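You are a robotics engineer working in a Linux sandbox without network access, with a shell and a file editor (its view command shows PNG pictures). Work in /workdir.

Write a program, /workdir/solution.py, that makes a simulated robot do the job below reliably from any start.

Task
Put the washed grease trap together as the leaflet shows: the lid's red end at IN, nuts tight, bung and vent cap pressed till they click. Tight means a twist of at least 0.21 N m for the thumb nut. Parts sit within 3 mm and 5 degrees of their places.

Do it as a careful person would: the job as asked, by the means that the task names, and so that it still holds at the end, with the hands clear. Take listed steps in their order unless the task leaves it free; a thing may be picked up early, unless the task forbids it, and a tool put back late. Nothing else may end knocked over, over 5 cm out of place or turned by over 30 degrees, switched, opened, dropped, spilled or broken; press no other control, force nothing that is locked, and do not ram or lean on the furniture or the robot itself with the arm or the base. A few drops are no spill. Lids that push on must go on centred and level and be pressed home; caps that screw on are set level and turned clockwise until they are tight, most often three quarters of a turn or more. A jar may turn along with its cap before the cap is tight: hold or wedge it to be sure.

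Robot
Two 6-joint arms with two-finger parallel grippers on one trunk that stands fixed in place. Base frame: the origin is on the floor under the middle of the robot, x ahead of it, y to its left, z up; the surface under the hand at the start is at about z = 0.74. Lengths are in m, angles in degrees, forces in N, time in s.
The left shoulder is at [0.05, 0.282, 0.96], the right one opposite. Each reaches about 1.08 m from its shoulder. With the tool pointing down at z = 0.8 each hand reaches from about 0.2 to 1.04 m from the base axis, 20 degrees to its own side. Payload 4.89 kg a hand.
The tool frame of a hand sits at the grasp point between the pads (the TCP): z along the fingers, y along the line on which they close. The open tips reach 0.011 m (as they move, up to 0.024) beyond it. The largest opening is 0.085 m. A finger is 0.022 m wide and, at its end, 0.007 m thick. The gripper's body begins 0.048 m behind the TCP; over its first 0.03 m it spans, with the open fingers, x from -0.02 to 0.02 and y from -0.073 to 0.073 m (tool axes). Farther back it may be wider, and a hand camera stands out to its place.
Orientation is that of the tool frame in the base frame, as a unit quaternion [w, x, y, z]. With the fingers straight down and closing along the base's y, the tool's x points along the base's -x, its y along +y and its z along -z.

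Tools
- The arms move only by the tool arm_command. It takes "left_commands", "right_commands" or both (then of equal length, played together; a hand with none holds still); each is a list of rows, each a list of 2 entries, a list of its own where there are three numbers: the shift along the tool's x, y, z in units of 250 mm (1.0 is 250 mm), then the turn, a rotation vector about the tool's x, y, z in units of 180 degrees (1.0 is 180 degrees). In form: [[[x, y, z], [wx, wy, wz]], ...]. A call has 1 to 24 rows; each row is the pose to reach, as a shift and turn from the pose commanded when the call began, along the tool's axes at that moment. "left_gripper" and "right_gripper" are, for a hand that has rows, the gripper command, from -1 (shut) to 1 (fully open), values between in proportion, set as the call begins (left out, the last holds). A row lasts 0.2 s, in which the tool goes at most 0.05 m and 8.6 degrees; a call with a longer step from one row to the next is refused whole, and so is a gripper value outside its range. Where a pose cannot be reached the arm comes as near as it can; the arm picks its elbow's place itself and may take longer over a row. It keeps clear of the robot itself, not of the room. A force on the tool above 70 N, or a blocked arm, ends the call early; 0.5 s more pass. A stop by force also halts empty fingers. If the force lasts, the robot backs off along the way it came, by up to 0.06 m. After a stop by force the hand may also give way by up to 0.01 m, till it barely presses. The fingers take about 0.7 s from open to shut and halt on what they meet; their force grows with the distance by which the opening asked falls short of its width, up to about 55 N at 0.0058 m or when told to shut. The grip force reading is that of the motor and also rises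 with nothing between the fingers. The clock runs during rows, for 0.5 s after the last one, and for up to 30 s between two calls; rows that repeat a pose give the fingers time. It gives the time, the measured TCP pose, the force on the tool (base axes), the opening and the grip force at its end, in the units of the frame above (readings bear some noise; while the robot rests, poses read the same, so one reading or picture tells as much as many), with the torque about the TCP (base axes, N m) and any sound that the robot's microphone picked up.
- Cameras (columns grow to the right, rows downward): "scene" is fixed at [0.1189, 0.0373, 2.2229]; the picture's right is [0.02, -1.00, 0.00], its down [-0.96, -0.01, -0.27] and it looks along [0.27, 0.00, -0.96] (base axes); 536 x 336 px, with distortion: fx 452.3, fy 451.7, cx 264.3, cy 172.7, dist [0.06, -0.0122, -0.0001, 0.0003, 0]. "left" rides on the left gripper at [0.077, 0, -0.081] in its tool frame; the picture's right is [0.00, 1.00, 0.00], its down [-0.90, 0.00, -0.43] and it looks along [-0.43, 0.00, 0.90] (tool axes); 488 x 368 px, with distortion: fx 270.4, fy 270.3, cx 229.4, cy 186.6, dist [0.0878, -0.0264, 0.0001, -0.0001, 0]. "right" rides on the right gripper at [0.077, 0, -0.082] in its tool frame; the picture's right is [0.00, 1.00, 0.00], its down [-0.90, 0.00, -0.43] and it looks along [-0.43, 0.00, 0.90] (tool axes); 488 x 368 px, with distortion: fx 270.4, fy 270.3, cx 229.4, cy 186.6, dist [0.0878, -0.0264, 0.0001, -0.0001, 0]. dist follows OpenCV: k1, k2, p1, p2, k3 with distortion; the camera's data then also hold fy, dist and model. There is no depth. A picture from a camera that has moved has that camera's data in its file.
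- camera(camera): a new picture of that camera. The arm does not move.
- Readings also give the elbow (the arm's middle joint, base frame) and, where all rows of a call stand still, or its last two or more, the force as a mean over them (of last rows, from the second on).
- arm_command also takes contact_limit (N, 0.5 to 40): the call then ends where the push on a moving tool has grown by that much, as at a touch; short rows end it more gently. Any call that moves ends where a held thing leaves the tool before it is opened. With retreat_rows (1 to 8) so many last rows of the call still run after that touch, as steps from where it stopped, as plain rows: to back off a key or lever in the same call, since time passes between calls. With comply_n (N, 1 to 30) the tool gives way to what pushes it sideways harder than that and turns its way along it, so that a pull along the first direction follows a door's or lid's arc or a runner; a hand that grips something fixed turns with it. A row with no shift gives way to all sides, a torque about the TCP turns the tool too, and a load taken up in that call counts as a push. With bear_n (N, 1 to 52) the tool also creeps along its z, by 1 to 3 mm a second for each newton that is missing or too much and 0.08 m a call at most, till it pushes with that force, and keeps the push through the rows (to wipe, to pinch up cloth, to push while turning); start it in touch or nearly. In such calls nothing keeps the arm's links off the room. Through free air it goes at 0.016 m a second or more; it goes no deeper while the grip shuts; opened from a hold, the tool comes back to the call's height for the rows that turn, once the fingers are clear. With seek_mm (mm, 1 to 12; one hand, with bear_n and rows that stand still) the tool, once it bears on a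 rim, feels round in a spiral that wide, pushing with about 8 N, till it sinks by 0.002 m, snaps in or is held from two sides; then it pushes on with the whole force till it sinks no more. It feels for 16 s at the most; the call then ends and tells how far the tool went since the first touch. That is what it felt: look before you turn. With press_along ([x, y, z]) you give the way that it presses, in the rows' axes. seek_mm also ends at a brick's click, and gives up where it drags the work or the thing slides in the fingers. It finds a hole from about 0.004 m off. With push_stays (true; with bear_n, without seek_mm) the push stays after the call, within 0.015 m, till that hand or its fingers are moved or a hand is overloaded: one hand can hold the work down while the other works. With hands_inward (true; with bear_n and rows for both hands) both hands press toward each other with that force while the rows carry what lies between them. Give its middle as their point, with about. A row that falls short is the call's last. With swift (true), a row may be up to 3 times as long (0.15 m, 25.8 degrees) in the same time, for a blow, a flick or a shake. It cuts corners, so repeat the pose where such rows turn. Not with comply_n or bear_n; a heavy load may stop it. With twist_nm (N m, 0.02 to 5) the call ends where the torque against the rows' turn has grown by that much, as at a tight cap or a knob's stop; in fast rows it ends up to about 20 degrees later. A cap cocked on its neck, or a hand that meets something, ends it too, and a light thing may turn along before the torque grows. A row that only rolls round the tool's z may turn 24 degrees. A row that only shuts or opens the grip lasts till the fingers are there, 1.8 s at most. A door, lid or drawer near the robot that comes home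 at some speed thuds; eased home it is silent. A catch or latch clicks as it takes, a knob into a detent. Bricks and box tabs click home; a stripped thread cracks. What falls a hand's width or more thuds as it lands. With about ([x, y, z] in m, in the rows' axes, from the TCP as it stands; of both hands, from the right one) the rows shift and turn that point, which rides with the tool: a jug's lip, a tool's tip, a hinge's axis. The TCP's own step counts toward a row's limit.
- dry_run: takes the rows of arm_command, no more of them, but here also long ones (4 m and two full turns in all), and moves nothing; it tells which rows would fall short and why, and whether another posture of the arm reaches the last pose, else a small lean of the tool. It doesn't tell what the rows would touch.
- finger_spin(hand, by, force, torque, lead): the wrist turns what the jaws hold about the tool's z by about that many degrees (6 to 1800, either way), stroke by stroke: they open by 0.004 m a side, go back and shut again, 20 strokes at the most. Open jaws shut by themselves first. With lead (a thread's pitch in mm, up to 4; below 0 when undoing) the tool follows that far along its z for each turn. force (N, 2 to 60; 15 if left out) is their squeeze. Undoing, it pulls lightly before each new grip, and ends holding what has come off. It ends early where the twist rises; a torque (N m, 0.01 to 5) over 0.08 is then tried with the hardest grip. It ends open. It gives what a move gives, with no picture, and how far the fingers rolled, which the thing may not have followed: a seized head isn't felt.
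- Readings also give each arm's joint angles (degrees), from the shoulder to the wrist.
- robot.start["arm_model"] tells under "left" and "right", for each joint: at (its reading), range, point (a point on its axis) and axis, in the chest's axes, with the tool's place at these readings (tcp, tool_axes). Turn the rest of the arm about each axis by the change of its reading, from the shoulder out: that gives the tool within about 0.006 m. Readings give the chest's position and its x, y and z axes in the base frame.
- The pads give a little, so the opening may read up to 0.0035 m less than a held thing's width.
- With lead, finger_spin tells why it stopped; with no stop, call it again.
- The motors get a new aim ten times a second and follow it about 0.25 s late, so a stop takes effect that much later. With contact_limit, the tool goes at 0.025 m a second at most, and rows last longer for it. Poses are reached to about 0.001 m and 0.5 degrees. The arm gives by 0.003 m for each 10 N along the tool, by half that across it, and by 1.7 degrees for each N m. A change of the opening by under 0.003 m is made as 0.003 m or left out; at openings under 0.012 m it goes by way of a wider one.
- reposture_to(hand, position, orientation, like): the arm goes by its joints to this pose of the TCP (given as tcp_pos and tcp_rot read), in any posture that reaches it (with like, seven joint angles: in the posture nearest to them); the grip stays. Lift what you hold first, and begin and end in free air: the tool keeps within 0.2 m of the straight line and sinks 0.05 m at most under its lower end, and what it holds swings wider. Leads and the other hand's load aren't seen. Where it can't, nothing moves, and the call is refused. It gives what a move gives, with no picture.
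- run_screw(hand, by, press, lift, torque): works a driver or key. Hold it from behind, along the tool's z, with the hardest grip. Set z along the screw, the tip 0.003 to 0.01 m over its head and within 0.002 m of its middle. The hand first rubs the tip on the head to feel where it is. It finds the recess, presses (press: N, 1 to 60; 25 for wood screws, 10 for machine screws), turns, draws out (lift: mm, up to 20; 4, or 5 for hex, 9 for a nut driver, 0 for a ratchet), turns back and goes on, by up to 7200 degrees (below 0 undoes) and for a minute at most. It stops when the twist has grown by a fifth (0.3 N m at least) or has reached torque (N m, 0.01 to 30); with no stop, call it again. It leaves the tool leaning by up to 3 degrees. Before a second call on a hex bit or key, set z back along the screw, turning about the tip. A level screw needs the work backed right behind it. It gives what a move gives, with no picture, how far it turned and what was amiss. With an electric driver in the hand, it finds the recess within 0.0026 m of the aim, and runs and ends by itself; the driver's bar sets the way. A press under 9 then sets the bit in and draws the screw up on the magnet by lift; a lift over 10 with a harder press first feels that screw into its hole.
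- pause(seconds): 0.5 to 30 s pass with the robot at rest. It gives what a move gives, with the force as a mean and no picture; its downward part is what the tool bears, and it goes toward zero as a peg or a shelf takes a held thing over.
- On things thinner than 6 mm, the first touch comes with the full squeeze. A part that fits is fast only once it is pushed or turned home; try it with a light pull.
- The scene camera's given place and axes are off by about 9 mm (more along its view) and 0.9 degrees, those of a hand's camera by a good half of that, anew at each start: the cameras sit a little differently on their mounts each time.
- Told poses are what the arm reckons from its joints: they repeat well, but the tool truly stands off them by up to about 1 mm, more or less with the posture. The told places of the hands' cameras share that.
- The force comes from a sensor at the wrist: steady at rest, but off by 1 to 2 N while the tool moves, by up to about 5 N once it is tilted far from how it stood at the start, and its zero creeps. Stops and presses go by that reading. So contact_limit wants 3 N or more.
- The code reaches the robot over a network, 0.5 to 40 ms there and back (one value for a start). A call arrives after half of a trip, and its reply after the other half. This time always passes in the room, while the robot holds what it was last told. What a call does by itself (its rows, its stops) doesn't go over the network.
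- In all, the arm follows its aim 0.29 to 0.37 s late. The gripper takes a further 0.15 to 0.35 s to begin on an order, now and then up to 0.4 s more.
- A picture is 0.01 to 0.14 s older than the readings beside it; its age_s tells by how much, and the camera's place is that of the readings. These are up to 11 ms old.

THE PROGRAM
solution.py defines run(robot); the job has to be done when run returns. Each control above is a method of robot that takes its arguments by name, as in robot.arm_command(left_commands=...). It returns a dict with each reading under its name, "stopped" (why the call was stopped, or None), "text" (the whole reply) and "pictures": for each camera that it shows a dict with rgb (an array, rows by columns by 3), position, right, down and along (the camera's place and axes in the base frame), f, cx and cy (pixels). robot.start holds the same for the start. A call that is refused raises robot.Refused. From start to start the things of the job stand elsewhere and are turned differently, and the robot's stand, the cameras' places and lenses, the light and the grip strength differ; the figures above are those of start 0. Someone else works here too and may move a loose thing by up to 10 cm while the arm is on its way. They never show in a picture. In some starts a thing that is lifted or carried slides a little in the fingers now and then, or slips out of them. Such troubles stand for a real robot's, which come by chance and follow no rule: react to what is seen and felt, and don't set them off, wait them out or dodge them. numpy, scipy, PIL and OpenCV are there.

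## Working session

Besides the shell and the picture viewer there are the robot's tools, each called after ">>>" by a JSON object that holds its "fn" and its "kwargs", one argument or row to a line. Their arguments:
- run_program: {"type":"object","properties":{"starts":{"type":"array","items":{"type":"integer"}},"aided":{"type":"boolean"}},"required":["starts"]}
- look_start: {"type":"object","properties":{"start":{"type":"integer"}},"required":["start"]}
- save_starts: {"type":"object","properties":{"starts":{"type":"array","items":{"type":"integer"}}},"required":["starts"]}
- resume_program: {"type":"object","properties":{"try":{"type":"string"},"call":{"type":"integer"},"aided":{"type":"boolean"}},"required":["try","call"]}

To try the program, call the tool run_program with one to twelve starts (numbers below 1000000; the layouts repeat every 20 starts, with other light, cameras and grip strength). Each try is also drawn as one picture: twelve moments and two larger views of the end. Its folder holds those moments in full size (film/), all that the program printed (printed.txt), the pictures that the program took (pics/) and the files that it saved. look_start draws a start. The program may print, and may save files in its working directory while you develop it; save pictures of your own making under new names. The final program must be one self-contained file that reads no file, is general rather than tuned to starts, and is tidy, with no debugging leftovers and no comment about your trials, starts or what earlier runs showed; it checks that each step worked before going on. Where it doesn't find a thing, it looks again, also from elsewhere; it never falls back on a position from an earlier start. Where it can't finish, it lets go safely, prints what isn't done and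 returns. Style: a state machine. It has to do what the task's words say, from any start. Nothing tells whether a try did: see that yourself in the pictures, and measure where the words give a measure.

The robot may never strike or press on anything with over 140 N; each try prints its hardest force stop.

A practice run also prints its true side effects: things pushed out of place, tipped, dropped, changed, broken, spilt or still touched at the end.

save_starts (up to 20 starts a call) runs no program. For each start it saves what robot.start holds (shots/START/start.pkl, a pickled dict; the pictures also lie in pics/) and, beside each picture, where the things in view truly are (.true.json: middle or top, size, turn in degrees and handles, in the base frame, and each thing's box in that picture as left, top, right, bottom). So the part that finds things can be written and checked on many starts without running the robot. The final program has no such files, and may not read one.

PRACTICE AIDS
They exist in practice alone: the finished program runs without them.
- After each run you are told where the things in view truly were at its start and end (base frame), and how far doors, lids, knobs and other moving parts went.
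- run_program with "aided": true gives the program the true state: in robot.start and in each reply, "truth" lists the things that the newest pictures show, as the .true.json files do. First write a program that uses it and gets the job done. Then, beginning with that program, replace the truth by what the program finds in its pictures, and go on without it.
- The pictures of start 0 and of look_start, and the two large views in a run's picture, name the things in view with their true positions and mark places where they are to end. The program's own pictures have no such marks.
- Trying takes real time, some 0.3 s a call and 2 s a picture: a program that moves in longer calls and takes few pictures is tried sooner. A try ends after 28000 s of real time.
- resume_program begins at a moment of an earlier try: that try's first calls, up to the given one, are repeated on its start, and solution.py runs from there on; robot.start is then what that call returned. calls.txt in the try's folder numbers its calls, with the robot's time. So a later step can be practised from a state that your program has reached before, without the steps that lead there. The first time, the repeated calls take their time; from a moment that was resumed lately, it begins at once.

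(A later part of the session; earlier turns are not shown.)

```bash
cd /workdir && sed -n 261,679p src/70_job.py
```

```text
        if len(plates) == 3:
            rack.frame.p[:2] = np.mean(plates, axis=0)
            self.loose = [thing for thing in self.loose if thing.kind is not NUT or not rack.covers(thing.frame.p)]

    def waiting(self):
        return [thing for thing in self.loose if thing.kind is self.step.kind]

    def survey(self):
        """Looks over the whole table again. A small part at a new place may have fallen, so it is only a lead."""
        kind, known = self.step.kind, self.waiting()
        self.surveys += 1
        views = [view for arm in self.near_arms() for view in self.survey_views(arm)]
        self.follow_tank(views)
        on_lid = self.blobs_on_lid(views) if kind.body and self.lid_is_on else []
        search = self.take_stock(views)
        self.leads = []
        if kind.body:
            strays = [thing for thing in self.waiting() if not any(old.covers(thing.frame.p) for old in known)]
            self.loose = [thing for thing in self.loose if thing not in strays]
            blobs = [frame for frame in search.blobs(kind, TABLE)
                     if not any(thing.gap(frame.p[None] + 0.002 * UP) < 0.004 for thing in self.loose + strays)
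                     and np.abs(self.tank.frame.local(frame.p)[:2] / (0.175, 0.09)).max() > 1.0]
            origin = (self.thing or self.tank).frame.p
            self.leads = ([thing.frame for thing in strays] + on_lid
                          + sorted(blobs, key=lambda frame: np.linalg.norm(frame.p - origin)))[:MOST_LEADS]
        return State.EXAMINE

    def blobs_on_lid(self, views):
        lid = self.tank.frame.raised(LID_SEAT + LID_TOP)
        fitted = [Thing(step.kind, self.tank.frame @ Frame(step.seat)) for step in STEPS
                  if step not in self.todo and step.seat[2] > 0.1 and step.kind.body]
        blobs = Search(views, lid.p[:2] + [[-0.2], [0.2]]).blobs(self.step.kind, lid.p[2])
        return [frame for frame in blobs if self.tank.covers(frame.p) and not any(part.covers(frame.p) for part in fitted)]

    def examine(self):
        """Follows up the leads until there are enough parts: what lies there, and which way up?"""
        kind = self.step.kind
        if not self.leads or len(self.waiting()) >= self.still_needed(kind):
            if not self.waiting():
                raise Setback(f"the {kind.name} is not in sight")
            return State.APPROACH
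        place = self.leads.pop(0)
        views = self.close_views(place((0.0, 0.0, 0.6 * kind.size[0])))
        for blob in Search(views, place.p[:2] + [[-0.06], [0.06]], 0.001).blobs(kind, place.p[2], 1):
            result, tilt = how_it_lies(views, kind, blob)
            if result.score > 0.6 and not any(thing.covers(result.frame.p) for thing in self.waiting()):
                self.thing = Thing(kind, result.frame, tilt)
                if tilt:
                    return State.TURN_OVER
                self.loose.append(self.thing)
        return State.EXAMINE

    def close_views(self, target):
        """Up to three pictures of a point from different sides, each from as near and as low as there is room."""
        def usable(tool):
            sight = np.linspace(target, tool(CAMERA_IN_TOOL.p), 40)[3:]
            return (tool.lean > 145.0
                    and min(thing.gap(sight) for thing in self.obstacles() if not thing.kind.body) > 0.006
                    and min(thing.gap(tool(gripper_points(FULL_OPEN))) for thing in self.obstacles() + self.bounds) > 0.025
                    and self.can_do(arm, [tool], TRAVEL + 0.05))

        views = []
        for arm in sorted(self.arms, key=lambda arm: np.linalg.norm(target - arm.chain.base)):
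            for yaw in np.array([0.0, -75.0, 75.0, -130.0, 130.0]) + 15.0 * (self.surveys % 3 - 1):
                tools = (arm.viewpoint(target, distance, yaw, pitch)
                         for pitch in (22.0, 5.0, -13.0) for distance in (0.19, 0.25, 0.32))
                tool = next((tool for tool in tools if tool and usable(tool)), None)
                if tool:
                    views.append(self.look_from(tool))
                if len(views) == 3:
                    return views
        return views

    def turn_over(self):
        """Turns a fallen part a quarter turn nearer to upright, or else moves it to where there is more room."""
        thing, kind = self.thing, self.step.kind
        self.turns += 1
        ways = (way for tilt in sorted({max(thing.tilt - 90.0, 0.0), thing.tilt})
                for way in turnings(self.arms, thing, tilt, self.spots, self.obstacles(thing) + self.bounds))
        way = next((way for way in ways if self.can_do(way[0], way[1:3], carry_height(kind))), None)
        if way is None or self.turns > MOST_TURNS:
            raise Setback(f"neither hand can set the {kind.name} upright")
        self.set_aside(*way)
        return State.EXAMINE

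    def set_aside(self, arm, take, put, spot):
        kind = self.step.kind
        self.use(arm)
        self.travel(take.raised(kind.size[2] + 0.02), opening=kind.opening)
        arm.descend(take.p[2] + 0.003)
        arm.reach(take, within=0.001)
        self.close_on_part()
        self.held, self.taken_at = take.inv() @ self.thing.frame, arm.measured
        self.loose = [thing for thing in self.loose if thing is not self.thing]
        arm.rise(carry_height(kind), step=0.015)
        arm.reach(put.at_height(carry_height(kind)), step=0.03, turn=6.0)
        arm.descend(put.p[2] + 0.025)
        arm.feel_down(put.p[2] - 0.004, 3.0, 0.002)
        self.let_go()
        self.leads.insert(0, spot)

    def follow_tank(self, views):
        """Measures the tank, or the lid on it, anew; where it has been moved it is searched for."""
        kind, lift = (LID, LID_SEAT) if self.lid_is_on else (TANK, 0.0)
        last = self.tank.frame.raised(lift)
        result = settle_on(views, kind, last)
        if result.score < 0.5:
            places = Search(views, last.p[:2] + [[-0.35], [0.35]], 0.004).places(kind, 0.4, 1, last.p[2])
            for _, frame in places:
                turn = 180.0 if kind is TANK and abs(wrap(frame.yaw - last.yaw)) > 90.0 else 0.0
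                result = settle_on(views, kind, frame @ Frame.upright((0.0, 0.0, 0.0), turn))
        if result.score < 0.5:
            raise Setback("the tank is not where it was")
        self.tank.frame = result.frame.raised(-lift)

    # -- taking a part ----------------------------------------------------------------------------

    def next_step(self):
        self.setbacks, self.turns, self.bad_plans, self.plan = 0, 0, [], None
        self.placed = self.clicked = False
        return State.APPROACH if self.todo else State.WITHDRAW

    def choose(self):
        """Picks the part, the hand and the grip for this step."""
        def cost(option):
            plan = option[0]
            failures = sum(bad.arm is plan.arm and abs(wrap(bad.yaw - plan.yaw)) < 30.0 for bad in self.bad_plans)
            return plan.cost + 3.0 * (plan.arm is not self.arm) + 10.0 * failures

        things = [self.thing] if self.placed else self.waiting()
        options = [(plan, thing) for thing in things for arm in self.arms
                   for plan in plans(arm, thing, self.seat, self.obstacles(thing))]
        for plan, thing in sorted(options, key=cost)[:10]:
            if self.can_do(plan.arm, plan.way, carry_height(thing.kind)):
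                self.plan, self.thing = plan, thing
                return
        raise Setback("neither hand can take it there")

    def approach(self):
        kind = self.step.kind
        if not self.placed and not self.waiting():
            return State.SURVEY
        self.choose()
        arm = self.use(self.plan.arm)
        if kind is LID and not self.placed:
            self.travel(tool_at(self.seat.p, self.plan.release.yaw + self.plan.yaw - self.thing.frame.yaw)
                        .at_height(carry_height(LID)), opening=FULL_OPEN)
            self.follow_tank([arm.look()])
        self.travel(grip_on(self.thing, self.plan.yaw, self.plan.pitch).raised(HOVER), opening=kind.opening)
        self.refind(arm.look())
        return State.GRIP

    def refind(self, view):
        """Measures the part from near, and turns the planned grip with it."""
        result = settle_on([view], self.thing.kind, self.thing.frame, (12, 8, 5, 3, 2))
        if result.score < (0.42 if self.setbacks else 0.55):
            raise Setback(f"the {self.thing.kind.name} is not where it was")
        self.plan.yaw += wrap(result.frame.yaw - self.thing.frame.yaw)
        self.thing.frame = result.frame

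    def grip(self):
        arm, kind = self.arm, self.step.kind
        tool = grip_on(self.thing, self.plan.yaw, self.plan.pitch)
        arm.reach(tool.raised(kind.size[2] - kind.grip_height + 0.034), within=0.001)
        arm.descend(tool.p[2])
        arm.reach(tool)
        self.check_between_fingers()
        self.close_on_part()
        yaw = self.thing.frame.yaw if kind.period else self.plan.yaw
        if kind.period:
            yaw += wrap(2.0 * (self.plan.yaw - kind.grip_turn - yaw)) / 2.0
        self.held = arm.measured.inv() @ Frame.upright(self.thing.frame.p, yaw)
        self.held.p[1] = 0.0
        turn = self.plan.release.yaw - self.tank.frame.yaw
        self.target = Frame.upright(self.step.seat, 180.0 * round(turn / 180.0) if kind.period else turn)
        if not self.placed:
            self.taken_at = arm.measured
            self.loose.remove(self.thing)
        self.placed = False
        return State.CARRY

    def close_on_part(self):
        self.arm.grasp()
        if abs(self.arm.width - self.step.kind.grip_width) > 0.003:
            raise Setback("the fingers did not close on it")

    def check_between_fingers(self):
        result = settle_on([self.arm.look()], self.thing.kind, self.thing.frame, (8, 5, 3, 3))
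        if result.score < 0.3:
            raise Setback(f"the {self.thing.kind.name} is not between the fingers")

    # -- setting it in ----------------------------------------------------------------------------

    def release_tool(self):
        """The tool frame that brings the part, as it is held, to its seat."""
        return self.tank.frame @ self.target @ self.held.inv()

    def carry(self):
        arm, kind = self.arm, self.step.kind
        height = carry_height(kind)
        arm.rise(height, step=0.015)
        above = self.release_tool().at_height(height)
        ways = [Frame(above.p, arm.tool.R), above] if kind is LID else [above]
        arm.reach(*ways, step=0.03, turn=6.0)
        view = arm.look()
        self.measure_hold(view)
        if kind is not LID:
            view.hide(Thing(kind, view.tool @ self.held).corners())
            self.follow_tank([view])
        return State.INSERT

    def measure_hold(self, view):
        """Measures where the part sits in the hand, in case it has slid."""
        kind = self.step.kind
        if abs(self.arm.width - kind.grip_width) > 0.003:
            raise Lost("it is no longer in the fingers")
        plate = kind in (WEIR, BAFFLE)
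        slack = {BASKET: leeway(0.001, 0.003, 0.004, 1.0, 0.5, 0.5), LID: leeway(0.002, 0.001, 0.004, 0.5, 1.0, 0.5)
                 }.get(kind, leeway(0.001, 0.003) if plate else leeway(0.001, 0.001, 0.004))
        fits = {slide: fit([view], kind.outline, (view.tool @ self.held).raised(-slide), slack, (9, 6, 4, 3, 2))
                for slide in ((0.0,) if plate else SLIDES)}
        result = fits[max(fits, key=lambda slide: fits[slide].score - 6.0 * slide)]
        if result.score > 0.5:
            self.held = view.tool.inv() @ result.frame

    def tool_height(self, foot):
        """The TCP's height at which the held part's foot is this high in the tank."""
        return self.release_tool().p[2] + foot - self.step.seat[2]

    def foot_height(self):
        return self.arm.measured.p[2] - self.tool_height(0.0)

    def insert(self):
        arm, step = self.arm, self.step
        arm.sounds = ""
        free = self.enter_between_walls() if step.kind in (WEIR, BAFFLE, BASKET) else self.enter_by_pattern()
        bottom = step.seat[2]
        for _ in range(6):
            arm.feel_down(self.tool_height(bottom - 0.012), 7.0)
            if self.foot_height() < bottom + SEATED.get(step.kind, 1.0):
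                break
            ease = 0.0003 * (arm.load - free)[0] * (1.0, 1.0, 0.0)
            if step.kind is BASKET and self.foot_height() < 0.07:
                ease = ease - 0.001 * self.tank.frame.R[:, 0]
            arm.move(arm.tool.shifted(ease + 0.003 * UP))
        else:
            raise Setback("it sticks on its way down")
        if step.press and abs(self.plan.pitch) < 5.0:
            arm.press(20.0, free, self.tool_height(bottom - 0.003))
            arm.back_off(0.0)
        self.clicked = "snap" in arm.sounds
        self.placed, self.excess = True, 0.0
        self.let_go()
        return State.TIGHTEN if step.kind is NUT else State.CHECK

    def hold_over_entry(self, shift, gap, measure):
        """Holds the part `gap` over the rim that it has to pass, and gives the load that the hand then feels."""
        def aim():
            return self.release_tool().shifted(shift).at_height(self.tool_height(self.step.entry + gap))

        if measure:
            self.arm.reach(aim().at_height(max(aim().p[2], self.arm.tool.p[2])))
            self.arm.descend(aim().p[2])
            self.measure_hold(self.arm.look())
        self.arm.reach(aim(), within=0.0007)
        return self.arm.load

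    def enter_between_walls(self):
        """Lowers a long part into the tank; the torque at a touch tells which of its ends is on the rim."""
        arm, step, axes = self.arm, self.step, self.tank.frame.R
        across, stride, last_side = 0.0, 0.002, 0.0
        for attempt in range(10):
            free = self.hold_over_entry(axes @ (step.lead_in, across, 0.0), HEADROOM, attempt == 0)
            if arm.feel_down(self.tool_height(step.entry - 0.008), 3.0, 0.002):
                arm.press(3.0, free, self.tool_height(step.entry - 0.008))
            if self.foot_height() < step.entry - 0.006:
                arm.feel_down(self.tool_height(step.inside - 0.003), 5.0)
                if self.foot_height() < step.inside:
                    arm.reach(arm.tool.shifted(-step.lead_in * axes[:, 0]))
                    return free
                arm.press(3.0, free, self.tool_height(step.inside))
            side = np.sign((arm.load - free)[1] @ axes[:, 0])
            stride *= 0.6 if side == -last_side else 1.0
            across, last_side = across - side * stride, side
            arm.back_off(0.005)
        raise Setback("it does not go in")

    def enter_by_pattern(self):
        """Lowers a part onto its stub, studs or hole, and tries places around the aim if it does not drop in."""
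        arm, step = self.arm, self.step
        for attempt, shift in enumerate(PROBE_PATTERN):
            shift = rot("z", tool_angles(arm.tool)[0]) @ shift
            free = self.hold_over_entry(shift, HEADROOM if attempt < 2 else 0.008, attempt in (0, 1, 5))
            if arm.feel_down(self.tool_height(step.inside - 0.003), 4.0, 0.002):
                arm.press(6.0, free, self.tool_height(step.inside))
            if self.foot_height() < step.inside:
                return free
            arm.back_off(0.005)
        raise Setback("it does not go in")

    def let_go(self):
        self.arm.set_fingers(self.step.kind.release_opening)
        self.held = None
        self.arm.back_off(0.04)

    def come_over(self, point, opening, yaws, **options):
        """Brings the fingers of the working hand, if it can, to just over a point; gives the tool frame that meets it."""
        working = self.arm
        for arm, tool in touches(self.near_arms(), self.step.kind, point, opening, yaws, self.obstacles(), **options):
            hover = tool.raised(0.035)
            if self.can_do(arm, [tool], TRAVEL):
                if arm is working and np.linalg.norm((arm.tool.p - tool.p)[:2]) < 0.03 \
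                        and abs(wrap(tool_angles(arm.tool)[0] - tool_angles(tool)[0])) < 20.0:
                    arm.rise(hover.p[2])
                    arm.reach(hover, opening=opening)
                else:
                    self.travel(hover, opening=opening)
                return tool
        raise Setback("neither hand can come down on it")

    def near_arms(self):
        return sorted(self.arms, key=lambda arm: arm is not self.arm)

    def tighten(self):
        """Grips the nut upright on its stud and turns it down until the twist rises."""
        nut = self.seat
        tool = self.come_over(nut((0.0, 0.0, NUT.grip_height)), NUT.opening, np.arange(0.0, 360.0, 15.0),
                              pitches=(0.0,), offset=lambda *_: np.zeros(3))
        arm = self.arm
        result = fit([arm.look()], nut_outline, nut, leeway(0.002, 0.002, 0.002))
        tool = Frame((result.frame if result.score > 0.5 else nut)((0.0, 0.0, NUT.grip_height)), tool.R)
        arm.reach(tool.raised(0.016), within=0.0007)
        arm.feel_down(tool.p[2], 6.0)
        arm.set_fingers(0.0)
        if arm.width < NUT.grip_width - 0.004:
            arm.set_fingers(NUT.opening)
            raise Lost("the nut is not on its stud")
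        for _ in range(4):
            stop = arm.spin(1080.0, NUT_TORQUE, NUT_PITCH_MM)
            if stop:
                break
        arm.set_fingers(NUT.opening)
        arm.move(arm.tool.raised(0.03))
        if "rose to the torque" not in (stop or ""):
            raise Setback(f"the nut did not come tight ({stop})")
        return State.CHECK

    def check(self):
        """Feels for the part's top with the finger tips, and presses a push fit home."""
        step = self.step
        top = self.seat.at_height(TABLE + step.top)
        yaws = self.tank.frame.yaw + step.kind.grip_turn + np.arange(0.0, 360.0, 180.0 if step.kind.period else 15.0)
        tool = self.come_over(top.p, step.press_opening, yaws)
        arm = self.arm
        free, arm.sounds = arm.load, ""
        if not arm.feel_down(tool.p[2] - 0.006, 4.0):
            raise Lost(f"the {step.kind.name} is not at its seat")
        arm.press(step.press if step.press and not self.clicked else 4.0, free, tool.p[2] - 0.006)
        self.clicked = self.clicked or "snap" in arm.sounds
        self.excess = arm.measured.p[2] - tool.p[2]
        arm.back_off(0.03)
        if abs(self.excess) > HEIGHT_TOLERANCE:
            raise Setback(f"it stands {1000.0 * self.excess:.0f} mm over its seat")
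        if step.clicks and not self.clicked:
            raise Setback("it has not clicked")
        print(f"done: {step.label}")
        self.todo.pop(0)
        return State.NEXT_STEP

    # -- setbacks and the end ---------------------------------------------------------------------

    def recover(self):
        if self.held is not None:
            again = self.failed_state is not State.TURN_OVER and self.setbacks % 3 and self.setbacks < MOST_SETBACKS
            return State.CARRY if again else State.PUT_BACK
        if self.failed_state in (State.APPROACH, State.GRIP):
            self.loose = [thing for thing in self.loose if thing is not self.thing]
        if self.failed_state in (State.GRIP, State.TIGHTEN, State.TURN_OVER):
            self.arm.set_fingers(self.step.kind.opening)
        self.arm.rise(TRAVEL, step=0.025)
        if self.setbacks >= MOST_SETBACKS:
            return State.WITHDRAW
        return State.FIND_TANK if self.tank is None else State.INSPECT if self.placed else State.SURVEY

    def inspect(self):
        """Measures the tank anew for a part that is at its seat but not home: it is tried again or taken out."""
        over = self.tank.frame((0.0, 0.0, RIM_TOP))
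        tools = [self.arm.viewpoint(over, 0.27, yaw) for yaw in (-40.0, 40.0)]
        self.follow_tank([self.look_from(tool) for tool in tools if tool] or self.survey_views(self.arm))
        if self.step.kind is NUT:
            return State.TIGHTEN
        if self.excess < HEIGHT_TOLERANCE or self.setbacks % 2:
            return State.CHECK
        self.thing = Thing(self.step.kind, self.seat.raised(self.excess))
        self.excess = 0.0
        return State.APPROACH

    def put_back(self):
        """Sets the held part down where it was taken from."""
        arm, height = self.arm, carry_height(self.step.kind)
        arm.rise(height, step=0.015)
        arm.reach(Frame(arm.tool.p, self.taken_at.R), self.taken_at.at_height(height), self.taken_at.raised(0.045),
                  within=0.0007, step=0.03)
        for _ in range(2):
            arm.feel_down(self.taken_at.p[2] - 0.005, 5.0)
        self.let_go()
        return State.RECOVER

    def withdraw(self):
        if self.held is not None:
            self.arm.feel_down(TABLE + self.step.kind.grip_height - 0.005, 5.0)
            self.let_go()
        for arm in self.arms:
            self.park(arm)
        return State.END


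def run(robot):
    Job(robot).run()
```

```bash
cd /workdir && cat dev/x2.py dev/h_log.py dev/h_res.py dev/build.sh dev/lg.py dev/common.py dev/ed.py
```

```text
def machine(J,state,until):
    while state not in until:
        try: state=getattr(J,state.name.lower())()
        except (Setback,J.robot.Refused) as e: print(f'{J.step.kind.name}: {e}'); state=J.after_setback(state,e)
    return state
def tip(J,thing,new):
    J.thing=thing; J.now='tip'
    way=next((w for w in turnings(J.arms,thing,new,J.spots,J.obstacles(thing)+J.bounds) if J.can_do(w[0],w[1:3],carry_height(thing.kind))),None)
    if way is None: raise Setback('no tip plan')
    J.set_aside(*way); J.leads=[]
    pose=way[2]@way[1].inv()@thing.frame@thing.kind.body.lying(thing.tilt); ax=pose.R[:,2]
    return Thing(thing.kind,Frame.upright(way[3].p,np.degrees(np.arctan2(ax[1],ax[0]))),new)
def go(J):
    machine(J,State.FIND_TANK,(State.NEXT_STEP,State.WITHDRAW)); n=int(J.tank.frame.p[0]*1e3)%2; res=[]
    for kind,tilts in ((PIPE,(90.,)),(HOOD,(90.,180.)),(NUT,(90.,180.) ),(NUT,(40.,)),(BUNG,(90.,180.)),(CAP,(90.,180.))):
        step=next(s for s in STEPS if s.kind is kind); J.todo=[step]+[s for s in STEPS if s is not step and s.kind not in(WEIR,BAFFLE)]; J.next_step(); J.setbacks=5
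        if not J.waiting(): res.append(kind.name+' missing'); continue
        try:
            plates=[t for t in J.loose if t.kind in(WEIR,BAFFLE)]; ob=Job.obstacles; J.obstacles=lambda but=None:ob(J,but)+PLATES; PLATES.extend(plates)
            th=max(J.waiting(),key=lambda t:t.frame.local(J.tank.frame.p)[0]+abs(t.frame.p[1]-J.tank.frame.p[1])*.3)
            J.use(min(J.arms,key=lambda a:np.linalg.norm(th.frame.p-a.chain.base)))
            v=J.close_views(th.frame((0,0,.01))); th.frame=how_it_lies(v,kind,th.frame)[0].frame
            for t in tilts: th=tip(J,th,t); v=J.close_views(th.frame((0,0,.01))); r,_=how_it_lies(v,kind,th.frame); th.frame=r.frame if _==t else th.frame
        except Setback as e:
            print('tipping',kind.name,e); J.held=None; J.arm.set_fingers(kind.opening); J.arm.rise(TRAVEL)
        J.thing=th; st=machine(J,State.SURVEY,(State.APPROACH,State.WITHDRAW))
        T=[t['tilt'] for t in SPY.truth if t['name']==TN[kind]]; res.append(f'{kind.name[-4:]} {st.name[:3]} turns={J.turns} {T}')
    _print(res)
    J.todo=[s for s in STEPS if s.kind in(LID,CAP)]; machine(J,State.NEXT_STEP,(State.END,))
PLATES=[]

# ---- development logging ----
import pickle, time as _time, traceback
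np.set_printoptions(precision=1,suppress=True,linewidth=170)
SKIP=globals().get('SKIP',())
class Spy:
    def __init__(s,r): s.r=r; s.start=r.start; s.Refused=r.Refused; s.t=0; s.truth=[]; s.pics=[]
    def __getattr__(s,n):
        f=getattr(s.r,n)
        def call(**k):
            o=f(**k); s.t=o.get('t',s.t)
            if n=='camera': s.truth=o.get('truth',[])
            if n=='dry_run': s.dry=o['text'][:200]
            if o.get('stopped') and 'as much as' not in o['stopped'] and n!='finger_spin': log('   STOP',o['stopped'][:150],o.get('heard',''))
            elif 'thud' in str(o.get('heard','')) or 'crack' in str(o.get('heard','')): log('   HEARD',o['heard'])
            return o
        return call
LOG=[]
def log(*a): LOG.append(f'[{SPY.t:.0f}] '+' '.join(str(x) for x in a))
_print=print
def print(*a):
    log('##',*a)
    if not a[0].startswith(('done','not done')): _print(f'[{SPY.t:.0f}]',*a)
TN={TANK:'grease trap tank',PIPE:'standpipe',HOOD:'pipe hood',WEIR:'weir plate',BAFFLE:'baffle plate',BASKET:'scrap basket',LID:'grease trap lid',NUT:'thumb nut',BUNG:'inspection bung',CAP:'vent cap'}
_fit=fit
def fit(views,shape,frame,freedom,*a,**k):
    r=_fit(views,shape,frame,freedom,*a,**k)
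    if JOB.verbose:
        kind=next((q for q in TN if q.outline is shape),None); e=''
        c=[t for t in SPY.truth if kind and t['name']==TN[kind]]
        if c:
            m=r.frame((0,0,kind.size[2]/2)); t=min(c,key=lambda t:np.linalg.norm(m-t['centre']))
            e=f"err {views[0].tool.R.T@(m-t['centre'])*1e3}"+(f" {wrap(2*(r.frame.yaw-t['yaw']))/2:.1f}" if kind.period else '')+(f" tilt {t['tilt']}" if t['tilt'] else '')
        log(f'   fit {shape.__name__[:-8]} {r.score:.2f}/{r.count} d={frame.local(r.frame.p)*1e3} {wrap(r.frame.yaw-frame.yaw):.1f}',e)
        views[0].fits=getattr(views[0],'fits',[])+[(shape.__name__,r.frame.p,r.frame.R)]
    return r
def _wrap(cls,name,after=None,before=None):
    f=getattr(cls,name)
    def g(s,*a,**k):
        if before: before(s,*a,**k)
        o=f(s,*a,**k)
        if after: after(s,o,*a,**k)
        return o
    setattr(cls,name,g)
def where(a):
    return f"{(JOB.tank.frame.local(a.measured.p)*1e3)} F={a.load[0]@JOB.tank.frame.R} T={a.load[1]@JOB.tank.frame.R*100}"
_wrap(Arm,'feel_down',lambda s,o,z,l,*a:log('   feel',o,where(s),f'aim {(z-TABLE)*1e3:.1f}') if JOB.tank and (o or JOB.now=='insert') else None)
_wrap(Arm,'press',lambda s,o,f,*a:log('   press',f,where(s),s.sounds.strip()))
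_wrap(Arm,'can_follow',lambda s,o,g:None if o else log('   dry run refuses',s.name,SPY.dry))
_wrap(Arm,'spin',lambda s,o,*a:log('   spin',s.reading.get('fingers rolled'),o,where(s)))
_wrap(Arm,'reach',lambda s,o,*g,**k:log('   reached',(s.measured.p-g[-1].p)*1e3) if 0 else None)
_hil=how_it_lies
def how_it_lies(views,kind,place):
    v=JOB.verbose; JOB.verbose=False; r,t=_hil(views,kind,place); JOB.verbose=v
    c=[q for q in SPY.truth if q['name']==TN[kind]]; e=''
    if c: q=min(c,key=lambda q:np.linalg.norm(r.frame.p-q['centre'])); e=f"err {(r.frame.p-q['centre'])[:2]*1e3} true tilt {q['tilt']} z {q['centre'][2]}"
    log(f'   lies {kind.name} {t} {r.score:.2f}/{r.count} at {r.frame.p*1e3} yaw {r.frame.yaw:.0f} views {len(views)}',e)
    views[0].lies=(kind.name,len(views),place.p,t,r.frame.p,r.frame.R)
    return r,t
_wrap(Job,'set_aside',before=lambda s,a,t,p,sp:log('   turn',a.name,tool_angles(t),tool_angles(p),sp.p*1e3))
def _look(s,o):
    o.state=JOB.now; o.hand=s.name; o.t=SPY.t; o.truth=SPY.truth; SPY.pics.append(o)
_wrap(Arm,'look',_look)
def _state(n):
    def b(s): s.now=n; s.verbose=n not in('find_tank','survey'); log(n,s.step.label if s.todo and n=='approach' else '')
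    return b
for _s in State:
    if _s is not State.END: _wrap(Job,_s.name.lower(),before=_state(_s.name.lower()))
_wrap(Job,'choose',lambda s,o:log('   plan',s.plan.arm.name,f'yaw {s.plan.yaw:.0f} pitch {s.plan.pitch} cost {s.plan.cost:.0f}'))
_wrap(Job,'take_stock',lambda s,o,v:log('   stock',[(t.kind.name[:5],*np.round(t.frame.p[:2]*1e3).astype(int).tolist()) for t in s.loose]))
_wrap(Job,'calibrate',lambda s,o,a,*r:log('   mount',a.mount*([1e3]*3+[57.3]*3),o[0].p*1e3,round(o[0].yaw,1)))
def run(robot):
    global SPY,JOB
    SPY=Spy(robot); JOB=Job(SPY); JOB.verbose=False; JOB.now=''
    JOB.todo=[s for s in JOB.todo if not any(k in s.label for k in SKIP)]
    try: JOB.run()
    except Exception: _print(traceback.format_exc()[-900:])
    finally:
        open('log.txt','w').write('\n'.join(LOG)+'\n')
        out=[]
        for v in SPY.pics:
            d=dict(vars(v)); d['light']=cv2.imencode('.png',(255*d['light']**(1/GAMMA)+.5).astype(np.uint8))[1]; d['free']=cv2.imencode('.png',d['free'])[1]
            for k in('told','tool'): d[k]=(d[k].p,d[k].R)
            out.append(d)
        pickle.dump(out,open('views.pkl','wb'))
# resume harness: builds the Job from truth; define go(J) in the next file
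def run(robot):
    global SPY,JOB
    SPY=Spy(robot); JOB=Job(SPY); JOB.verbose=True; JOB.now=''
    for a in JOB.arms: a.camera_in_tool=CAMERA_IN_TOOL if 0 else a.camera_in_tool
    try: go(JOB)
    except Exception: _print(traceback.format_exc()[-500:])
    finally:
        open('log.txt','w').write('\n'.join(LOG)+'\n')
        out=[]
        for v in SPY.pics:
            d=dict(vars(v)); d['light']=cv2.imencode('.png',(255*d['light']**(1/GAMMA)+.5).astype(np.uint8))[1]; d['free']=cv2.imencode('.png',d['free'])[1]
            for k in('told','tool'): d[k]=(d[k].p,d[k].R)
            out.append(d)
        pickle.dump(out,open('views.pkl','wb'))
#!/bin/bash
cd /workdir; cat src/*.py > solution.py; cp solution.py dev/core.py
for n in "$@"; do [ -f dev/$n.py ] && cat dev/$n.py >> solution.py || cat dev/h_$n.py >> solution.py; done
python3 -c "import ast;ast.parse(open('solution.py').read())"
import sys,re
run=sys.argv[1]; a=float(sys.argv[2]) if len(sys.argv)>2 else 0; b=float(sys.argv[3]) if len(sys.argv)>3 else 1e9
L=open(f'/workdir/runs/{run}/log.txt').read().splitlines(); out=[]; best=None
for l in L:
    m=re.match(r'\[(\d+)\] *(.*)',l)
    if not m or not a<=int(m[1])<=b: continue
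    s=re.sub(r' +',' ',m[2]).replace('[ ','[').replace(' ]',']').replace('-0. ','0 ').replace('-0.]','0]').replace('. ',' ').replace('.]',']').strip()
    if s in('next_step','grip','carry','insert','check','tighten') or s.startswith('## done'): continue
    if s.startswith('fit') and out and out[-1][0]==m[1] and out[-1][1].split()[:2]==s.split()[:2]:
        if float(s.split()[2].split('/')[0])>float(out[-1][1].split()[2].split('/')[0])+.03: out[-1]=(m[1],s+' *')
        continue
    out.append((m[1],s))
for t,s in out: print(t,s[:150])
import sys,glob,pickle
sys.path.insert(0,'/workdir/dev')
from core import *
def datasets(only=None):
    for f in sorted(glob.glob('/workdir/runs/00[45]_*/data.pkl')):
        s=int(f.split('start')[1].split('/')[0])
        if only and s not in only: continue
        yield s,pickle.load(open(f,'rb'))
def meas(e):
    w,x,y,z=e['rot']; return Frame(e['tcp'],Rotation.from_quat([x,y,z,w]).as_matrix())
def told_mount(D,h):
    ms=[meas(e).inv()@View.told_place(e['pic']) for e in D['data'] if e['hand']==h]
    return Frame(np.mean([m.p for m in ms],0),Rotation.from_matrix([m.R for m in ms]).mean().as_matrix()),ms
def views(D,mounts,tag,hand=None):
    out=[]
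    for e in D['data']:
        if (e['tag']==tag or e['tag'].startswith(tag+'#')) and hand in(None,e['hand']):
            tm=D.setdefault('tm'+e['hand'],None) or told_mount(D,e['hand'])[0]; D['tm'+e['hand']]=tm
            v=View(e['pic'],mounts[e['hand']],View.told_place(e['pic'])@tm.inv(),e['width']); v.e=e; out.append(v)
    return out
def true(D,name,k=0):
    t=D['truth'][name][k]; return Frame.upright(t['centre'][:2]+[TABLE],t['yaw'])
def draw(v,items,sc=2,crop=None,showmask=True):
    im=cv2.resize(np.clip(255*v.light**0.38,0,255).astype(np.uint8),None,fx=sc,fy=sc,interpolation=cv2.INTER_CUBIC)
    if showmask:
        c,_=cv2.findContours(cv2.resize(v.free,None,fx=sc,fy=sc,interpolation=0),cv2.RETR_LIST,1); cv2.drawContours(im,c,-1,(255,0,255),1)
    allp=[]
    for shape,frame in items:
        m=match(v,shape,frame,2); uv=v.project(frame(m.points)); ok=(abs(m.misses(frame))<1)&(m.weights>0.3); allp.append(uv)
        for p,o in zip(uv,ok): cv2.circle(im,tuple(np.round(((p+.5)*sc-.5)*16).astype(int)),14,(0,255,0) if o else (255,0,0),-1,cv2.LINE_AA,4)
    if crop:
        P=np.vstack(allp); c=((P.min(0)+P.max(0))/2*sc) if len(P) else np.array(im.shape[1::-1])/2
        im=cv2.getRectSubPix(im,crop,tuple(map(float,np.round(c))))
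    return im[::-1,::-1].copy()
def sheet(ims,cols,out='/workdir/dev/a.png'):
    ims=list(ims)
    while len(ims)%cols: ims.append(ims[0]*0)
    cv2.imwrite(out,np.vstack([np.hstack(ims[k:k+cols]) for k in range(0,len(ims),cols)])[...,::-1])
np.set_printoptions(precision=2,suppress=True,linewidth=170)
def load(run):
    out=[]
    for d in pickle.load(open(f'/workdir/runs/{run}/views.pkl','rb')):
        v=View.__new__(View); v.__dict__.update(d)
        old=d['light'].ndim==3
        v.light=((d['light'] if old else cv2.imdecode(d['light'],1)).astype(np.float32)/255)**GAMMA
        if not old: v.free=cv2.imdecode(d['free'],0)
        v.told=Frame(*d['told']); v.tool=Frame(*d['tool']); out.append(v)
    return out
def fits_of(v): return [(globals()[n],Frame(p,R)) for n,p,R in getattr(v,'fits',[])]
def unmask(v,margin=3):
    v.free=np.zeros(v.light.shape[:2],np.uint8); v.free[3:-3,3:-3]=1
    for piece in finger_hulls(v.width): v.hide(v.tool(piece),margin)
    return v
import os
os.chdir('/workdir')
H='src/10_head.py';V='src/20_view.py';K='src/30_parts.py';S='src/40_search.py';A='src/50_arm.py';P='src/60_plan.py';J='src/70_job.py';L='dev/h_log.py'
def sub(p,old,new,cnt=1):
    s=open(p).read(); assert s.count(old)>=1,(p,old[:70]); open(p,'w').write(s.replace(old,new,cnt))
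def between(p,a,b,new):
    s=open(p).read(); i=s.index(a); j=s.index(b,i); open(p,'w').write(s[:i]+new+s[j:])
```

```bash
cd /workdir && for s in 408 415 419; do echo == $s; ls runs/026_start$s; cat runs/026_start$s/printed.txt | cut -c1-200 | head -60; done
```

```text
== 408
calls.txt
film
film.png
log.txt
pics
printed.txt
solution.py
views.pkl
[97] tipping standpipe no tip plan
[188] tipping hood stopped in row 3 (left hand): the arm was blocked (forearm on something outside); the commanded pose is now the measured one
[265] tipping thumb nut stopped in row 5 (right hand): the arm was blocked; the commanded pose is now the measured one
[350] tipping thumb nut it slipped out of the fingers
[429] tipping bung stopped in row 1 (right hand): the arm was blocked (forearm on something outside); the commanded pose is now the measured one
[573] tipping vent cap no tip plan
[658] vent cap: the fingers did not close on it
[797] vent cap: the vent cap is not in sight
[858] vent cap: the vent cap is not in sight
['pipe APP turns=0 [0]', 'hood APP turns=0 [0]', ' nut APP turns=0 [0, 0, 0, 0]', ' nut APP turns=0 [42, 0, 0, 0]', 'bung APP turns=0 [0]', ' cap WIT turns=2 [87]']
[1028] vent cap: the vent cap is not in sight
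[1109] vent cap: the vent cap is not in sight
[1194] vent cap: the vent cap is not in sight
[1413] vent cap: it has not clicked
[1451] vent cap: it has not clicked
[1481] vent cap: it has not clicked
[1513] vent cap: it has not clicked
[1546] vent cap: it has not clicked
== 415
calls.txt
film
film.png
log.txt
pics
printed.txt
solution.py
views.pkl
[130] tipping standpipe stopped in row 5 (right hand): the arm was blocked (forearm on something outside); the commanded pose is now the measured one
[136] standpipe: the right arm fell short of its aim
[138] standpipe: the right arm fell short of its aim
[140] standpipe: the right arm fell short of its aim
[231] tipping hood the hand met something on its way down
[426] hood: the hood is not in sight
[617] hood: the hood is not in sight
[910] hood: the hood is not in sight
[1002] tipping thumb nut the hand met something on its way down
[1523] tipping bung no tip plan
[1583] bung: neither hand can set the bung upright
[1865] tipping vent cap no tip plan
['pipe WIT turns=0 [0]', 'hood WIT turns=1 [90]', ' nut APP turns=0 [0, 0, 0, 180]', ' nut APP turns=0 [0, 0, 0, 180]', 'bung APP turns=2 [0]', ' cap APP turns=1 [0]']
== 419
calls.txt
film
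film.png
log.txt
pics
printed.txt
solution.py
views.pkl
[333] standpipe: stopped in row 19 (left hand): the force on the tool passed its limit at 125 N (the readings are from after the stop); the commanded pose is now the measured one
[560] standpipe: the hand met something on its way down
[728] standpipe: the standpipe is not in sight
[794] tipping hood the fingers did not close on it
[898] tipping thumb nut stopped in row 4 (right hand): the arm was blocked (forearm on something outside); the commanded pose is now the measured one
[959] thumb nut: stopped in row 13 (left hand): the arm was blocked (forearm on something outside); the commanded pose is now the measured one
[1039] thumb nut: neither hand can set the thumb nut upright
[1384] thumb nut: neither hand can set the thumb nut upright
[1700] tipping bung no tip plan
[1762] tipping vent cap no tip plan
['pipe WIT turns=1 []', 'hood APP turns=0 [0]', ' nut APP turns=1 [0, 0, 0, 0]', ' nut APP turns=2 [0, 0, 0, 0]', 'bung APP turns=0 [0]', ' cap APP turns=0 [0]']
[1810] lid: it slipped out of the fingers
```

```bash
cd /workdir && for s in 408 415 419; do echo == $s; grep -E "turn |lies|STOP|##|HEARD" runs/026_start$s/log.txt | sed -E 's/ +/ /g; s/the commanded pose is now the measured one//; s/\[ /[/g' | grep -v "## done" | cut -c1-135 ; done
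```

```text
== 408
[91] lies standpipe 0.0 0.53/246 at [339. -206.6 740. ] yaw 0 views 3 err [1. -0.6] true tilt 0 z 0.772
[97] ## tipping standpipe no tip plan
[161] lies hood 0.0 0.55/216 at [288.7 -107. 740. ] yaw 0 views 3 err [2.7 -0. ] true tilt 0 z 0.764
[168] turn left [90. -60. -0.] [-30. 30. 0.] [331. -14. 740.]
[188] STOP stopped in row 3 (left hand): the arm was blocked (forearm on something outside);  
[188] ## tipping hood stopped in row 3 (left hand): the arm was blocked (forearm on something outside); 
[240] lies thumb nut 0.0 0.72/132 at [271.5 389.1 740. ] yaw 0 views 3 err [0.5 1.1] true tilt 0 z 0.748
[247] turn right [-90. -50. 0.] [60. 40. -0.] [322. 328. 740.]
[265] STOP stopped in row 5 (right hand): the arm was blocked;  
[265] ## tipping thumb nut stopped in row 5 (right hand): the arm was blocked; 
[318] lies thumb nut 180.0 0.72/198 at [271.8 388.7 740. ] yaw 0 views 3 err [0.8 0.7] true tilt 0 z 0.748
[327] turn right [60. 10. -0.] [-120. -30. 0.] [325. -11. 740.]
[350] STOP stopped in row 15 (right hand): the held thing left the tool;  thud
[350] ## tipping thumb nut it slipped out of the fingers
[351] HEARD thud, thud, thud, thud
[402] lies bung 0.0 0.81/153 at [286.2 101.5 740. ] yaw 0 views 3 err [0.2 1.5] true tilt 0 z 0.75
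[408] turn right [-90. -60. 0.] [60. 30. -0.] [295. 400. 740.]
[429] STOP stopped in row 1 (right hand): the arm was blocked (forearm on something outside);  
[429] ## tipping bung stopped in row 1 (right hand): the arm was blocked (forearm on something outside); 
[480] lies vent cap 0.0 0.93/162 at [239.1 164. 740. ] yaw 0 views 3 err [0.1 1. ] true tilt 0 z 0.752
[487] turn right [90. 40. 0.] [-90. -50. 0.] [292. 382. 740.]
[573] lies vent cap 90.0 0.89/209 at [292.6 381.6 740. ] yaw -90 views 3 err [0.6 0.6] true tilt 90 z 0.753
[573] ## tipping vent cap no tip plan
[630] lies vent cap 90.0 0.71/236 at [292.2 381.8 740. ] yaw -89 views 3 err [0.2 0.8] true tilt 90 z 0.753
[635] turn right [-89.3 -50. 0. ] [30. 40. -0.] [334. -5. 740.]
[658] ## vent cap: the fingers did not close on it
[703] lies vent cap 90.0 0.78/211 at [331.6 418.3 740. ] yaw -97 views 3 err [0.6 0.3] true tilt 87 z 0.753
[703] turn left [83.5 -40. 0. ] [120. -40. 0.] [325. -11. 740.]
[797] lies vent cap 90.0 0.54/241 at [328.3 -10.4 740. ] yaw -60 views 3 err [2.3 0.6] true tilt 87 z 0.753
[797] ## vent cap: the vent cap is not in sight
[858] lies vent cap 90.0 0.56/237 at [327.9 -11.5 740. ] yaw -63 views 3 err [1.9 -0.5] true tilt 87 z 0.753
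[858] ## vent cap: the vent cap is not in sight
[1000] lies vent cap 90.0 0.60/233 at [328.4 -11.2 740. ] yaw -57 views 3 err [2.4 -0.2] true tilt 87 z 0.753
[1028] lies vent cap 0.0 0.16/162 at [412.1 211.1 884.2] yaw 0 views 3 err [86.1 222.1] true tilt 87 z 0.753
[1028] ## vent cap: the vent cap is not in sight
[1081] lies vent cap 90.0 0.55/240 at [327.4 -11.6 740. ] yaw -63 views 3 err [1.4 -0.6] true tilt 87 z 0.753
[1109] lies vent cap 0.0 0.23/162 at [412. 211.5 884.2] yaw 0 views 3 err [86. 222.5] true tilt 87 z 0.753
[1109] ## vent cap: the vent cap is not in sight
[1165] lies vent cap 90.0 0.54/235 at [327.8 -11.6 740. ] yaw -63 views 3 err [1.8 -0.6] true tilt 87 z 0.753
[1194] lies vent cap 0.0 0.23/162 at [411.4 205.8 884.2] yaw 0 views 3 err [85.4 216.8] true tilt 87 z 0.753
[1194] ## vent cap: the vent cap is not in sight
[1248] lies vent cap 90.0 0.62/233 at [328.4 -10.7 740. ] yaw -56 views 3 err [2.4 0.3] true tilt 87 z 0.753
[1248] turn right [-56.3 -50. -0. ] [60. 40. -0.] [292. 385. 740.]
[1339] lies vent cap 0.0 0.90/162 at [292.1 385.4 740. ] yaw 0 views 3 err [0.1 0.4] true tilt 0 z 0.752
[1413] ## vent cap: it has not clicked
[1451] ## vent cap: it has not clicked
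[1481] ## vent cap: it has not clicked
[1513] ## vent cap: it has not clicked
[1546] ## vent cap: it has not clicked
== 415
[90] lies standpipe 0.0 0.53/246 at [402.5 -66.4 740. ] yaw 0 views 3 err [-0.5 -1.4] true tilt 0 z 0.772
[90] turn right [30. 40. 0.] [-150. -50. 0.] [502. 433. 740.]
[130] STOP stopped in row 5 (right hand): the arm was blocked (forearm on something outside);  
[130] ## tipping standpipe stopped in row 5 (right hand): the arm was blocked (forearm on something outside); 
[136] ## standpipe: the right arm fell short of its aim
[138] ## standpipe: the right arm fell short of its aim
[140] ## standpipe: the right arm fell short of its aim
[180] lies hood 0.0 0.71/216 at [525.9 -157.5 740. ] yaw 0 views 3 err [-0.1 -0.5] true tilt 0 z 0.764
[186] turn left [-30. 30. 0.] [-150. -60. 0.] [502. 433. 740.]
[231] ## tipping hood the hand met something on its way down
[292] lies hood 90.0 0.36/212 at [429.1 397.2 740. ] yaw -152 views 3 err [-5.9 13.2] true tilt 180 z 0.764
[338] lies hood 0.0 0.09/216 at [520.2 -271.2 740. ] yaw 0 views 3 err [85.2 -655.2] true tilt 180 z 0.764
[382] lies hood 90.0 0.10/216 at [517.2 -353.8 740. ] yaw -152 views 3 err [82.2 -737.8] true tilt 180 z 0.764
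[426] lies hood 90.0 0.14/216 at [430.4 -485.1 740. ] yaw 91 views 3 err [-4.6 -869.1] true tilt 180 z 0.764
[426] ## hood: the hood is not in sight
[482] lies hood 90.0 0.38/214 at [434.2 391.7 740. ] yaw -171 views 3 err [-0.8 7.7] true tilt 180 z 0.764
[529] lies hood 90.0 0.09/216 at [516.2 -275.3 740. ] yaw 148 views 3 err [81.2 -659.3] true tilt 180 z 0.764
[573] lies hood 90.0 0.09/214 at [451.7 -277.3 740. ] yaw -154 views 3 err [16.7 -661.3] true tilt 180 z 0.764
[617] lies hood 90.0 0.10/212 at [526.8 -355.8 740. ] yaw 154 views 3 err [91.8 -739.8] true tilt 180 z 0.764
[617] ## hood: the hood is not in sight
[675] lies hood 180.0 0.81/288 at [435.1 383. 740. ] yaw 0 views 3 err [0.1 -1. ] true tilt 180 z 0.764
[682] turn left [90. -50. 0.] [-30. 40. -0.] [433. -68. 740.]
[778] lies hood 90.0 0.58/216 at [435.9 -61.7 740. ] yaw 150 views 3 err [-0.1 -0.7] true tilt 90 z 0.765
[822] lies hood 90.0 0.10/214 at [519.4 -273.4 740. ] yaw 143 views 3 err [83.4 -212.4] true tilt 90 z 0.765
[866] lies hood 90.0 0.09/214 at [449.8 -280.1 740. ] yaw -179 views 3 err [13.8 -219.1] true tilt 90 z 0.765
[910] lies hood 0.0 0.09/216 at [513.5 -352.6 740. ] yaw 0 views 3 err [77.5 -291.6] true tilt 90 z 0.765
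[910] ## hood: the hood is not in sight
[954] lies thumb nut 0.0 0.83/138 at [386. 205.8 740. ] yaw 0 views 3 err [0. -1.2] true tilt 0 z 0.748
[961] turn right [-90. -50. 0.] [30. 40. -0.] [433. -68. 740.]
[1002] ## tipping thumb nut the hand met something on its way down
[1003] HEARD thud
[1005] HEARD thud, thud, thud, thud
[1056] lies thumb nut 40.0 0.17/138 at [672. -100.5 740. ] yaw 58 views 3 err [277. -366.5] true tilt 0 z 0.748
[1093] lies thumb nut 0.0 0.25/138 at [691.3 -99.2 740. ] yaw 0 views 3 err [296.3 -365.2] true tilt 0 z 0.748
[1129] lies thumb nut 40.0 0.31/155 at [721.8 -90.2 740. ] yaw -94 views 3 err [326.8 -356.2] true tilt 0 z 0.748
[1173] lies thumb nut 0.0 0.81/138 at [405.7 417.5 740. ] yaw 0 views 3 err [-0.3 -0.5] true tilt 0 z 0.748
[1182] turn right [60. 20. 0.] [150. -20. 0.] [499. -170. 740.]
[1272] lies thumb nut 0.0 0.67/138 at [502.8 -175.5 740. ] yaw 0 views 3 err [-1.2 -0.5] true tilt 0 z 0.748
[1335] lies thumb nut 0.0 0.64/138 at [502.8 -175.6 740. ] yaw 0 views 3 err [-1.2 -0.6] true tilt 0 z 0.748
[1373] lies thumb nut 40.0 0.21/138 at [685. -101.5 740. ] yaw 95 views 3 err [181. 73.5] true tilt 0 z 0.748
[1422] lies bung 0.0 0.66/147 at [404.6 136.7 740. ] yaw 0 views 3 err [-0.4 -0.3] true tilt 0 z 0.75
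[1428] turn left [30. 30. 0.] [-150. -60. 0.] [484. 361. 740.]
[1523] lies bung 90.0 0.59/182 at [487. 358.4 740. ] yaw -150 views 3 err [1. -1.6] true tilt 90 z 0.764
[1523] ## tipping bung no tip plan
[1577] lies bung 90.0 0.66/174 at [486.9 358.4 740. ] yaw -149 views 3 err [0.9 -1.6] true tilt 90 z 0.764
[1583] ## bung: neither hand can set the bung upright
[1632] lies bung 90.0 0.74/178 at [486.2 359.3 740. ] yaw -150 views 3 err [0.2 -0.7] true tilt 90 z 0.764
[1638] turn left [-150.1 -60. 0. ] [0. 30. 0.] [460. 136. 740.]
[1726] lies bung 0.0 0.62/148 at [460. 135.2 740. ] yaw 0 views 3 err [0. -0.8] true tilt 0 z 0.75
[1771] lies vent cap 0.0 0.94/162 at [378.6 77.7 740. ] yaw 0 views 3 err [-0.4 -0.3] true tilt 0 z 0.752
[1777] turn left [-30. 40. 0.] [120. -50. -0.] [442. 37. 740.]
[1865] lies vent cap 90.0 0.86/209 at [448.7 39.5 740. ] yaw 118 views 3 err [-0.3 -0.5] true tilt 90 z 0.753
[1865] ## tipping vent cap no tip plan
[1925] lies vent cap 90.0 0.89/211 at [448.7 39.4 740. ] yaw 119 views 3 err [-0.3 -0.6] true tilt 90 z 0.753
[1925] turn left [-60.8 30. -0. ] [-120. -60. 0.] [421. 430. 740.]
[2018] lies vent cap 0.0 0.89/162 at [420.8 428.9 740. ] yaw 0 views 3 err [-0.2 -1.1] true tilt 0 z 0.752
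== 419
[90] lies standpipe 0.0 0.72/246 at [327.5 -155. 740. ] yaw 0 views 3 err [-0.5 -1. ] true tilt 0 z 0.772
[97] turn right [-30. 30. 0.] [90. -60. -0.] [247. 85. 740.]
[188] lies standpipe 90.0 0.73/246 at [245.8 84.4 740. ] yaw 90 views 3 err [-0.2 -0.6] true tilt 90 z 0.759
[241] lies standpipe 90.0 0.40/242 at [246.1 60. 740. ] yaw -89 views 3 err [0.1 -25. ] true tilt 90 z 0.759
[280] lies standpipe 90.0 0.44/246 at [245.9 66.3 740. ] yaw 90 views 3 err [-0.1 -18.7] true tilt 90 z 0.759
[324] lies standpipe 0.0 0.09/246 at [370.1 -398.8 740. ] yaw 0 views 3 err [124.1 -483.8] true tilt 90 z 0.759
[333] STOP stopped in row 19 (left hand): the force on the tool passed its limit at 125 N (the readings are from after the stop); the c
[333] ## standpipe: stopped in row 19 (left hand): the force on the tool passed its limit at 125 N (the readings are from after the sto
[388] lies standpipe 90.0 0.78/246 at [246.4 84.7 740. ] yaw -90 views 3 err [0.4 -0.3] true tilt 90 z 0.759
[393] turn right [89.8 40. 0. ] [180. -50. 0.] [316. -68. 740.]
[502] lies standpipe 90.0 0.29/164 at [642.5 -78. 740. ] yaw 170 views 2 
[560] ## standpipe: the hand met something on its way down
[655] lies standpipe 0.0 0.16/246 at [371.2 -328.8 740. ] yaw 0 views 3 
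[699] lies standpipe 0.0 0.19/246 at [379.3 -399.8 740. ] yaw 0 views 3 
[728] lies standpipe 90.0 0.32/246 at [712.8 -514.9 740. ] yaw 171 views 3 
[728] ## standpipe: the standpipe is not in sight
[767] lies hood 90.0 0.28/214 at [315.1 -62.7 740. ] yaw -170 views 3 
[774] turn left [-20.2 40. -0. ] [180. -50. 0.] [406. -215. 740.]
[794] ## tipping hood the fingers did not close on it
[843] lies hood 0.0 0.87/216 at [316.8 -262.6 740. ] yaw 0 views 3 err [-0.2 -0.6] true tilt 0 z 0.764
[875] lies thumb nut 180.0 0.67/204 at [250.8 364.6 740. ] yaw 0 views 3 err [0.8 -0.4] true tilt 0 z 0.748
[882] turn right [-90. -50. 0.] [60. 40. -0.] [286. 88. 740.]
[898] STOP stopped in row 4 (right hand): the arm was blocked (forearm on something outside);  
[898] ## tipping thumb nut stopped in row 4 (right hand): the arm was blocked (forearm on something outside); 
[954] lies thumb nut 90.0 0.28/187 at [549.1 -159.9 740. ] yaw 117 views 3 err [300.1 -314.9] true tilt 0 z 0.748
[959] STOP stopped in row 13 (left hand): the arm was blocked (forearm on something outside);  
[959] ## thumb nut: stopped in row 13 (left hand): the arm was blocked (forearm on something outside); 
[1003] lies thumb nut 0.0 0.72/138 at [290.5 214.7 740. ] yaw 0 views 3 err [0.5 -0.3] true tilt 0 z 0.748
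[1033] lies thumb nut 40.0 0.76/169 at [289.5 275.7 740. ] yaw 4 views 3 err [-1.5 -0.3] true tilt 0 z 0.748
[1039] ## thumb nut: neither hand can set the thumb nut upright
[1084] lies thumb nut 40.0 0.63/186 at [289.3 215.1 740. ] yaw -7 views 3 err [-0.7 0.1] true tilt 0 z 0.748
[1120] lies thumb nut 0.0 0.72/138 at [248.8 155.2 740. ] yaw 0 views 3 err [-0.2 0.2] true tilt 0 z 0.748
[1162] lies thumb nut 90.0 0.32/187 at [578.6 -143.5 740. ] yaw 116 views 3 err [329.6 -298.5] true tilt 0 z 0.748
[1202] lies thumb nut 40.0 0.16/138 at [593.9 -195.5 740. ] yaw -179 views 3 err [344.9 -350.5] true tilt 0 z 0.748
[1236] lies thumb nut 180.0 0.65/204 at [250.5 364.7 740. ] yaw 0 views 3 err [0.5 -0.3] true tilt 0 z 0.748
[1246] turn right [90. 20. 0.] [150. -20. 0.] [403. -212. 740.]
[1337] lies thumb nut 40.0 0.60/155 at [403.7 -212.4 740. ] yaw 153 views 3 err [0.7 -0.4] true tilt 41 z 0.751
[1379] lies thumb nut 40.0 0.81/143 at [292.5 275.2 740. ] yaw -176 views 3 err [1.5 -0.8] true tilt 0 z 0.748
[1384] ## thumb nut: neither hand can set the thumb nut upright
[1445] lies thumb nut 40.0 0.80/153 at [403.5 -212.6 740. ] yaw 154 views 3 err [0.5 -0.6] true tilt 41 z 0.751
[1451] turn left [-25.6 20. -0. ] [90. -20. 0.] [277. -182. 740.]
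[1538] lies thumb nut 0.0 0.71/138 at [277.7 -182.5 740. ] yaw 0 views 3 err [-0.3 -0.5] true tilt 0 z 0.748
[1576] lies thumb nut 40.0 0.29/170 at [550.7 -157.4 740. ] yaw -61 views 3 err [272.7 24.6] true tilt 0 z 0.748
[1609] lies thumb nut 40.0 0.27/171 at [531.7 -168. 740. ] yaw -82 views 3 err [253.7 14. ] true tilt 0 z 0.748
[1647] lies thumb nut 0.0 0.71/138 at [248.6 155.5 740. ] yaw 0 views 3 err [-0.4 0.5] true tilt 0 z 0.748
[1690] lies bung 0.0 0.51/151 at [261.2 7.7 740. ] yaw 0 views 3 err [-0.8 1.7] true tilt 0 z 0.75
[1700] ## tipping bung no tip plan
[1755] lies vent cap 0.0 0.93/162 at [232.7 -102. 740. ] yaw 0 views 3 err [-0.3 -1. ] true tilt 0 z 0.752
[1762] ## tipping vent cap no tip plan
[1810] STOP stopped in row 5 (left hand): the held thing left the tool;  
[1810] ## lid: it slipped out of the fingers
```

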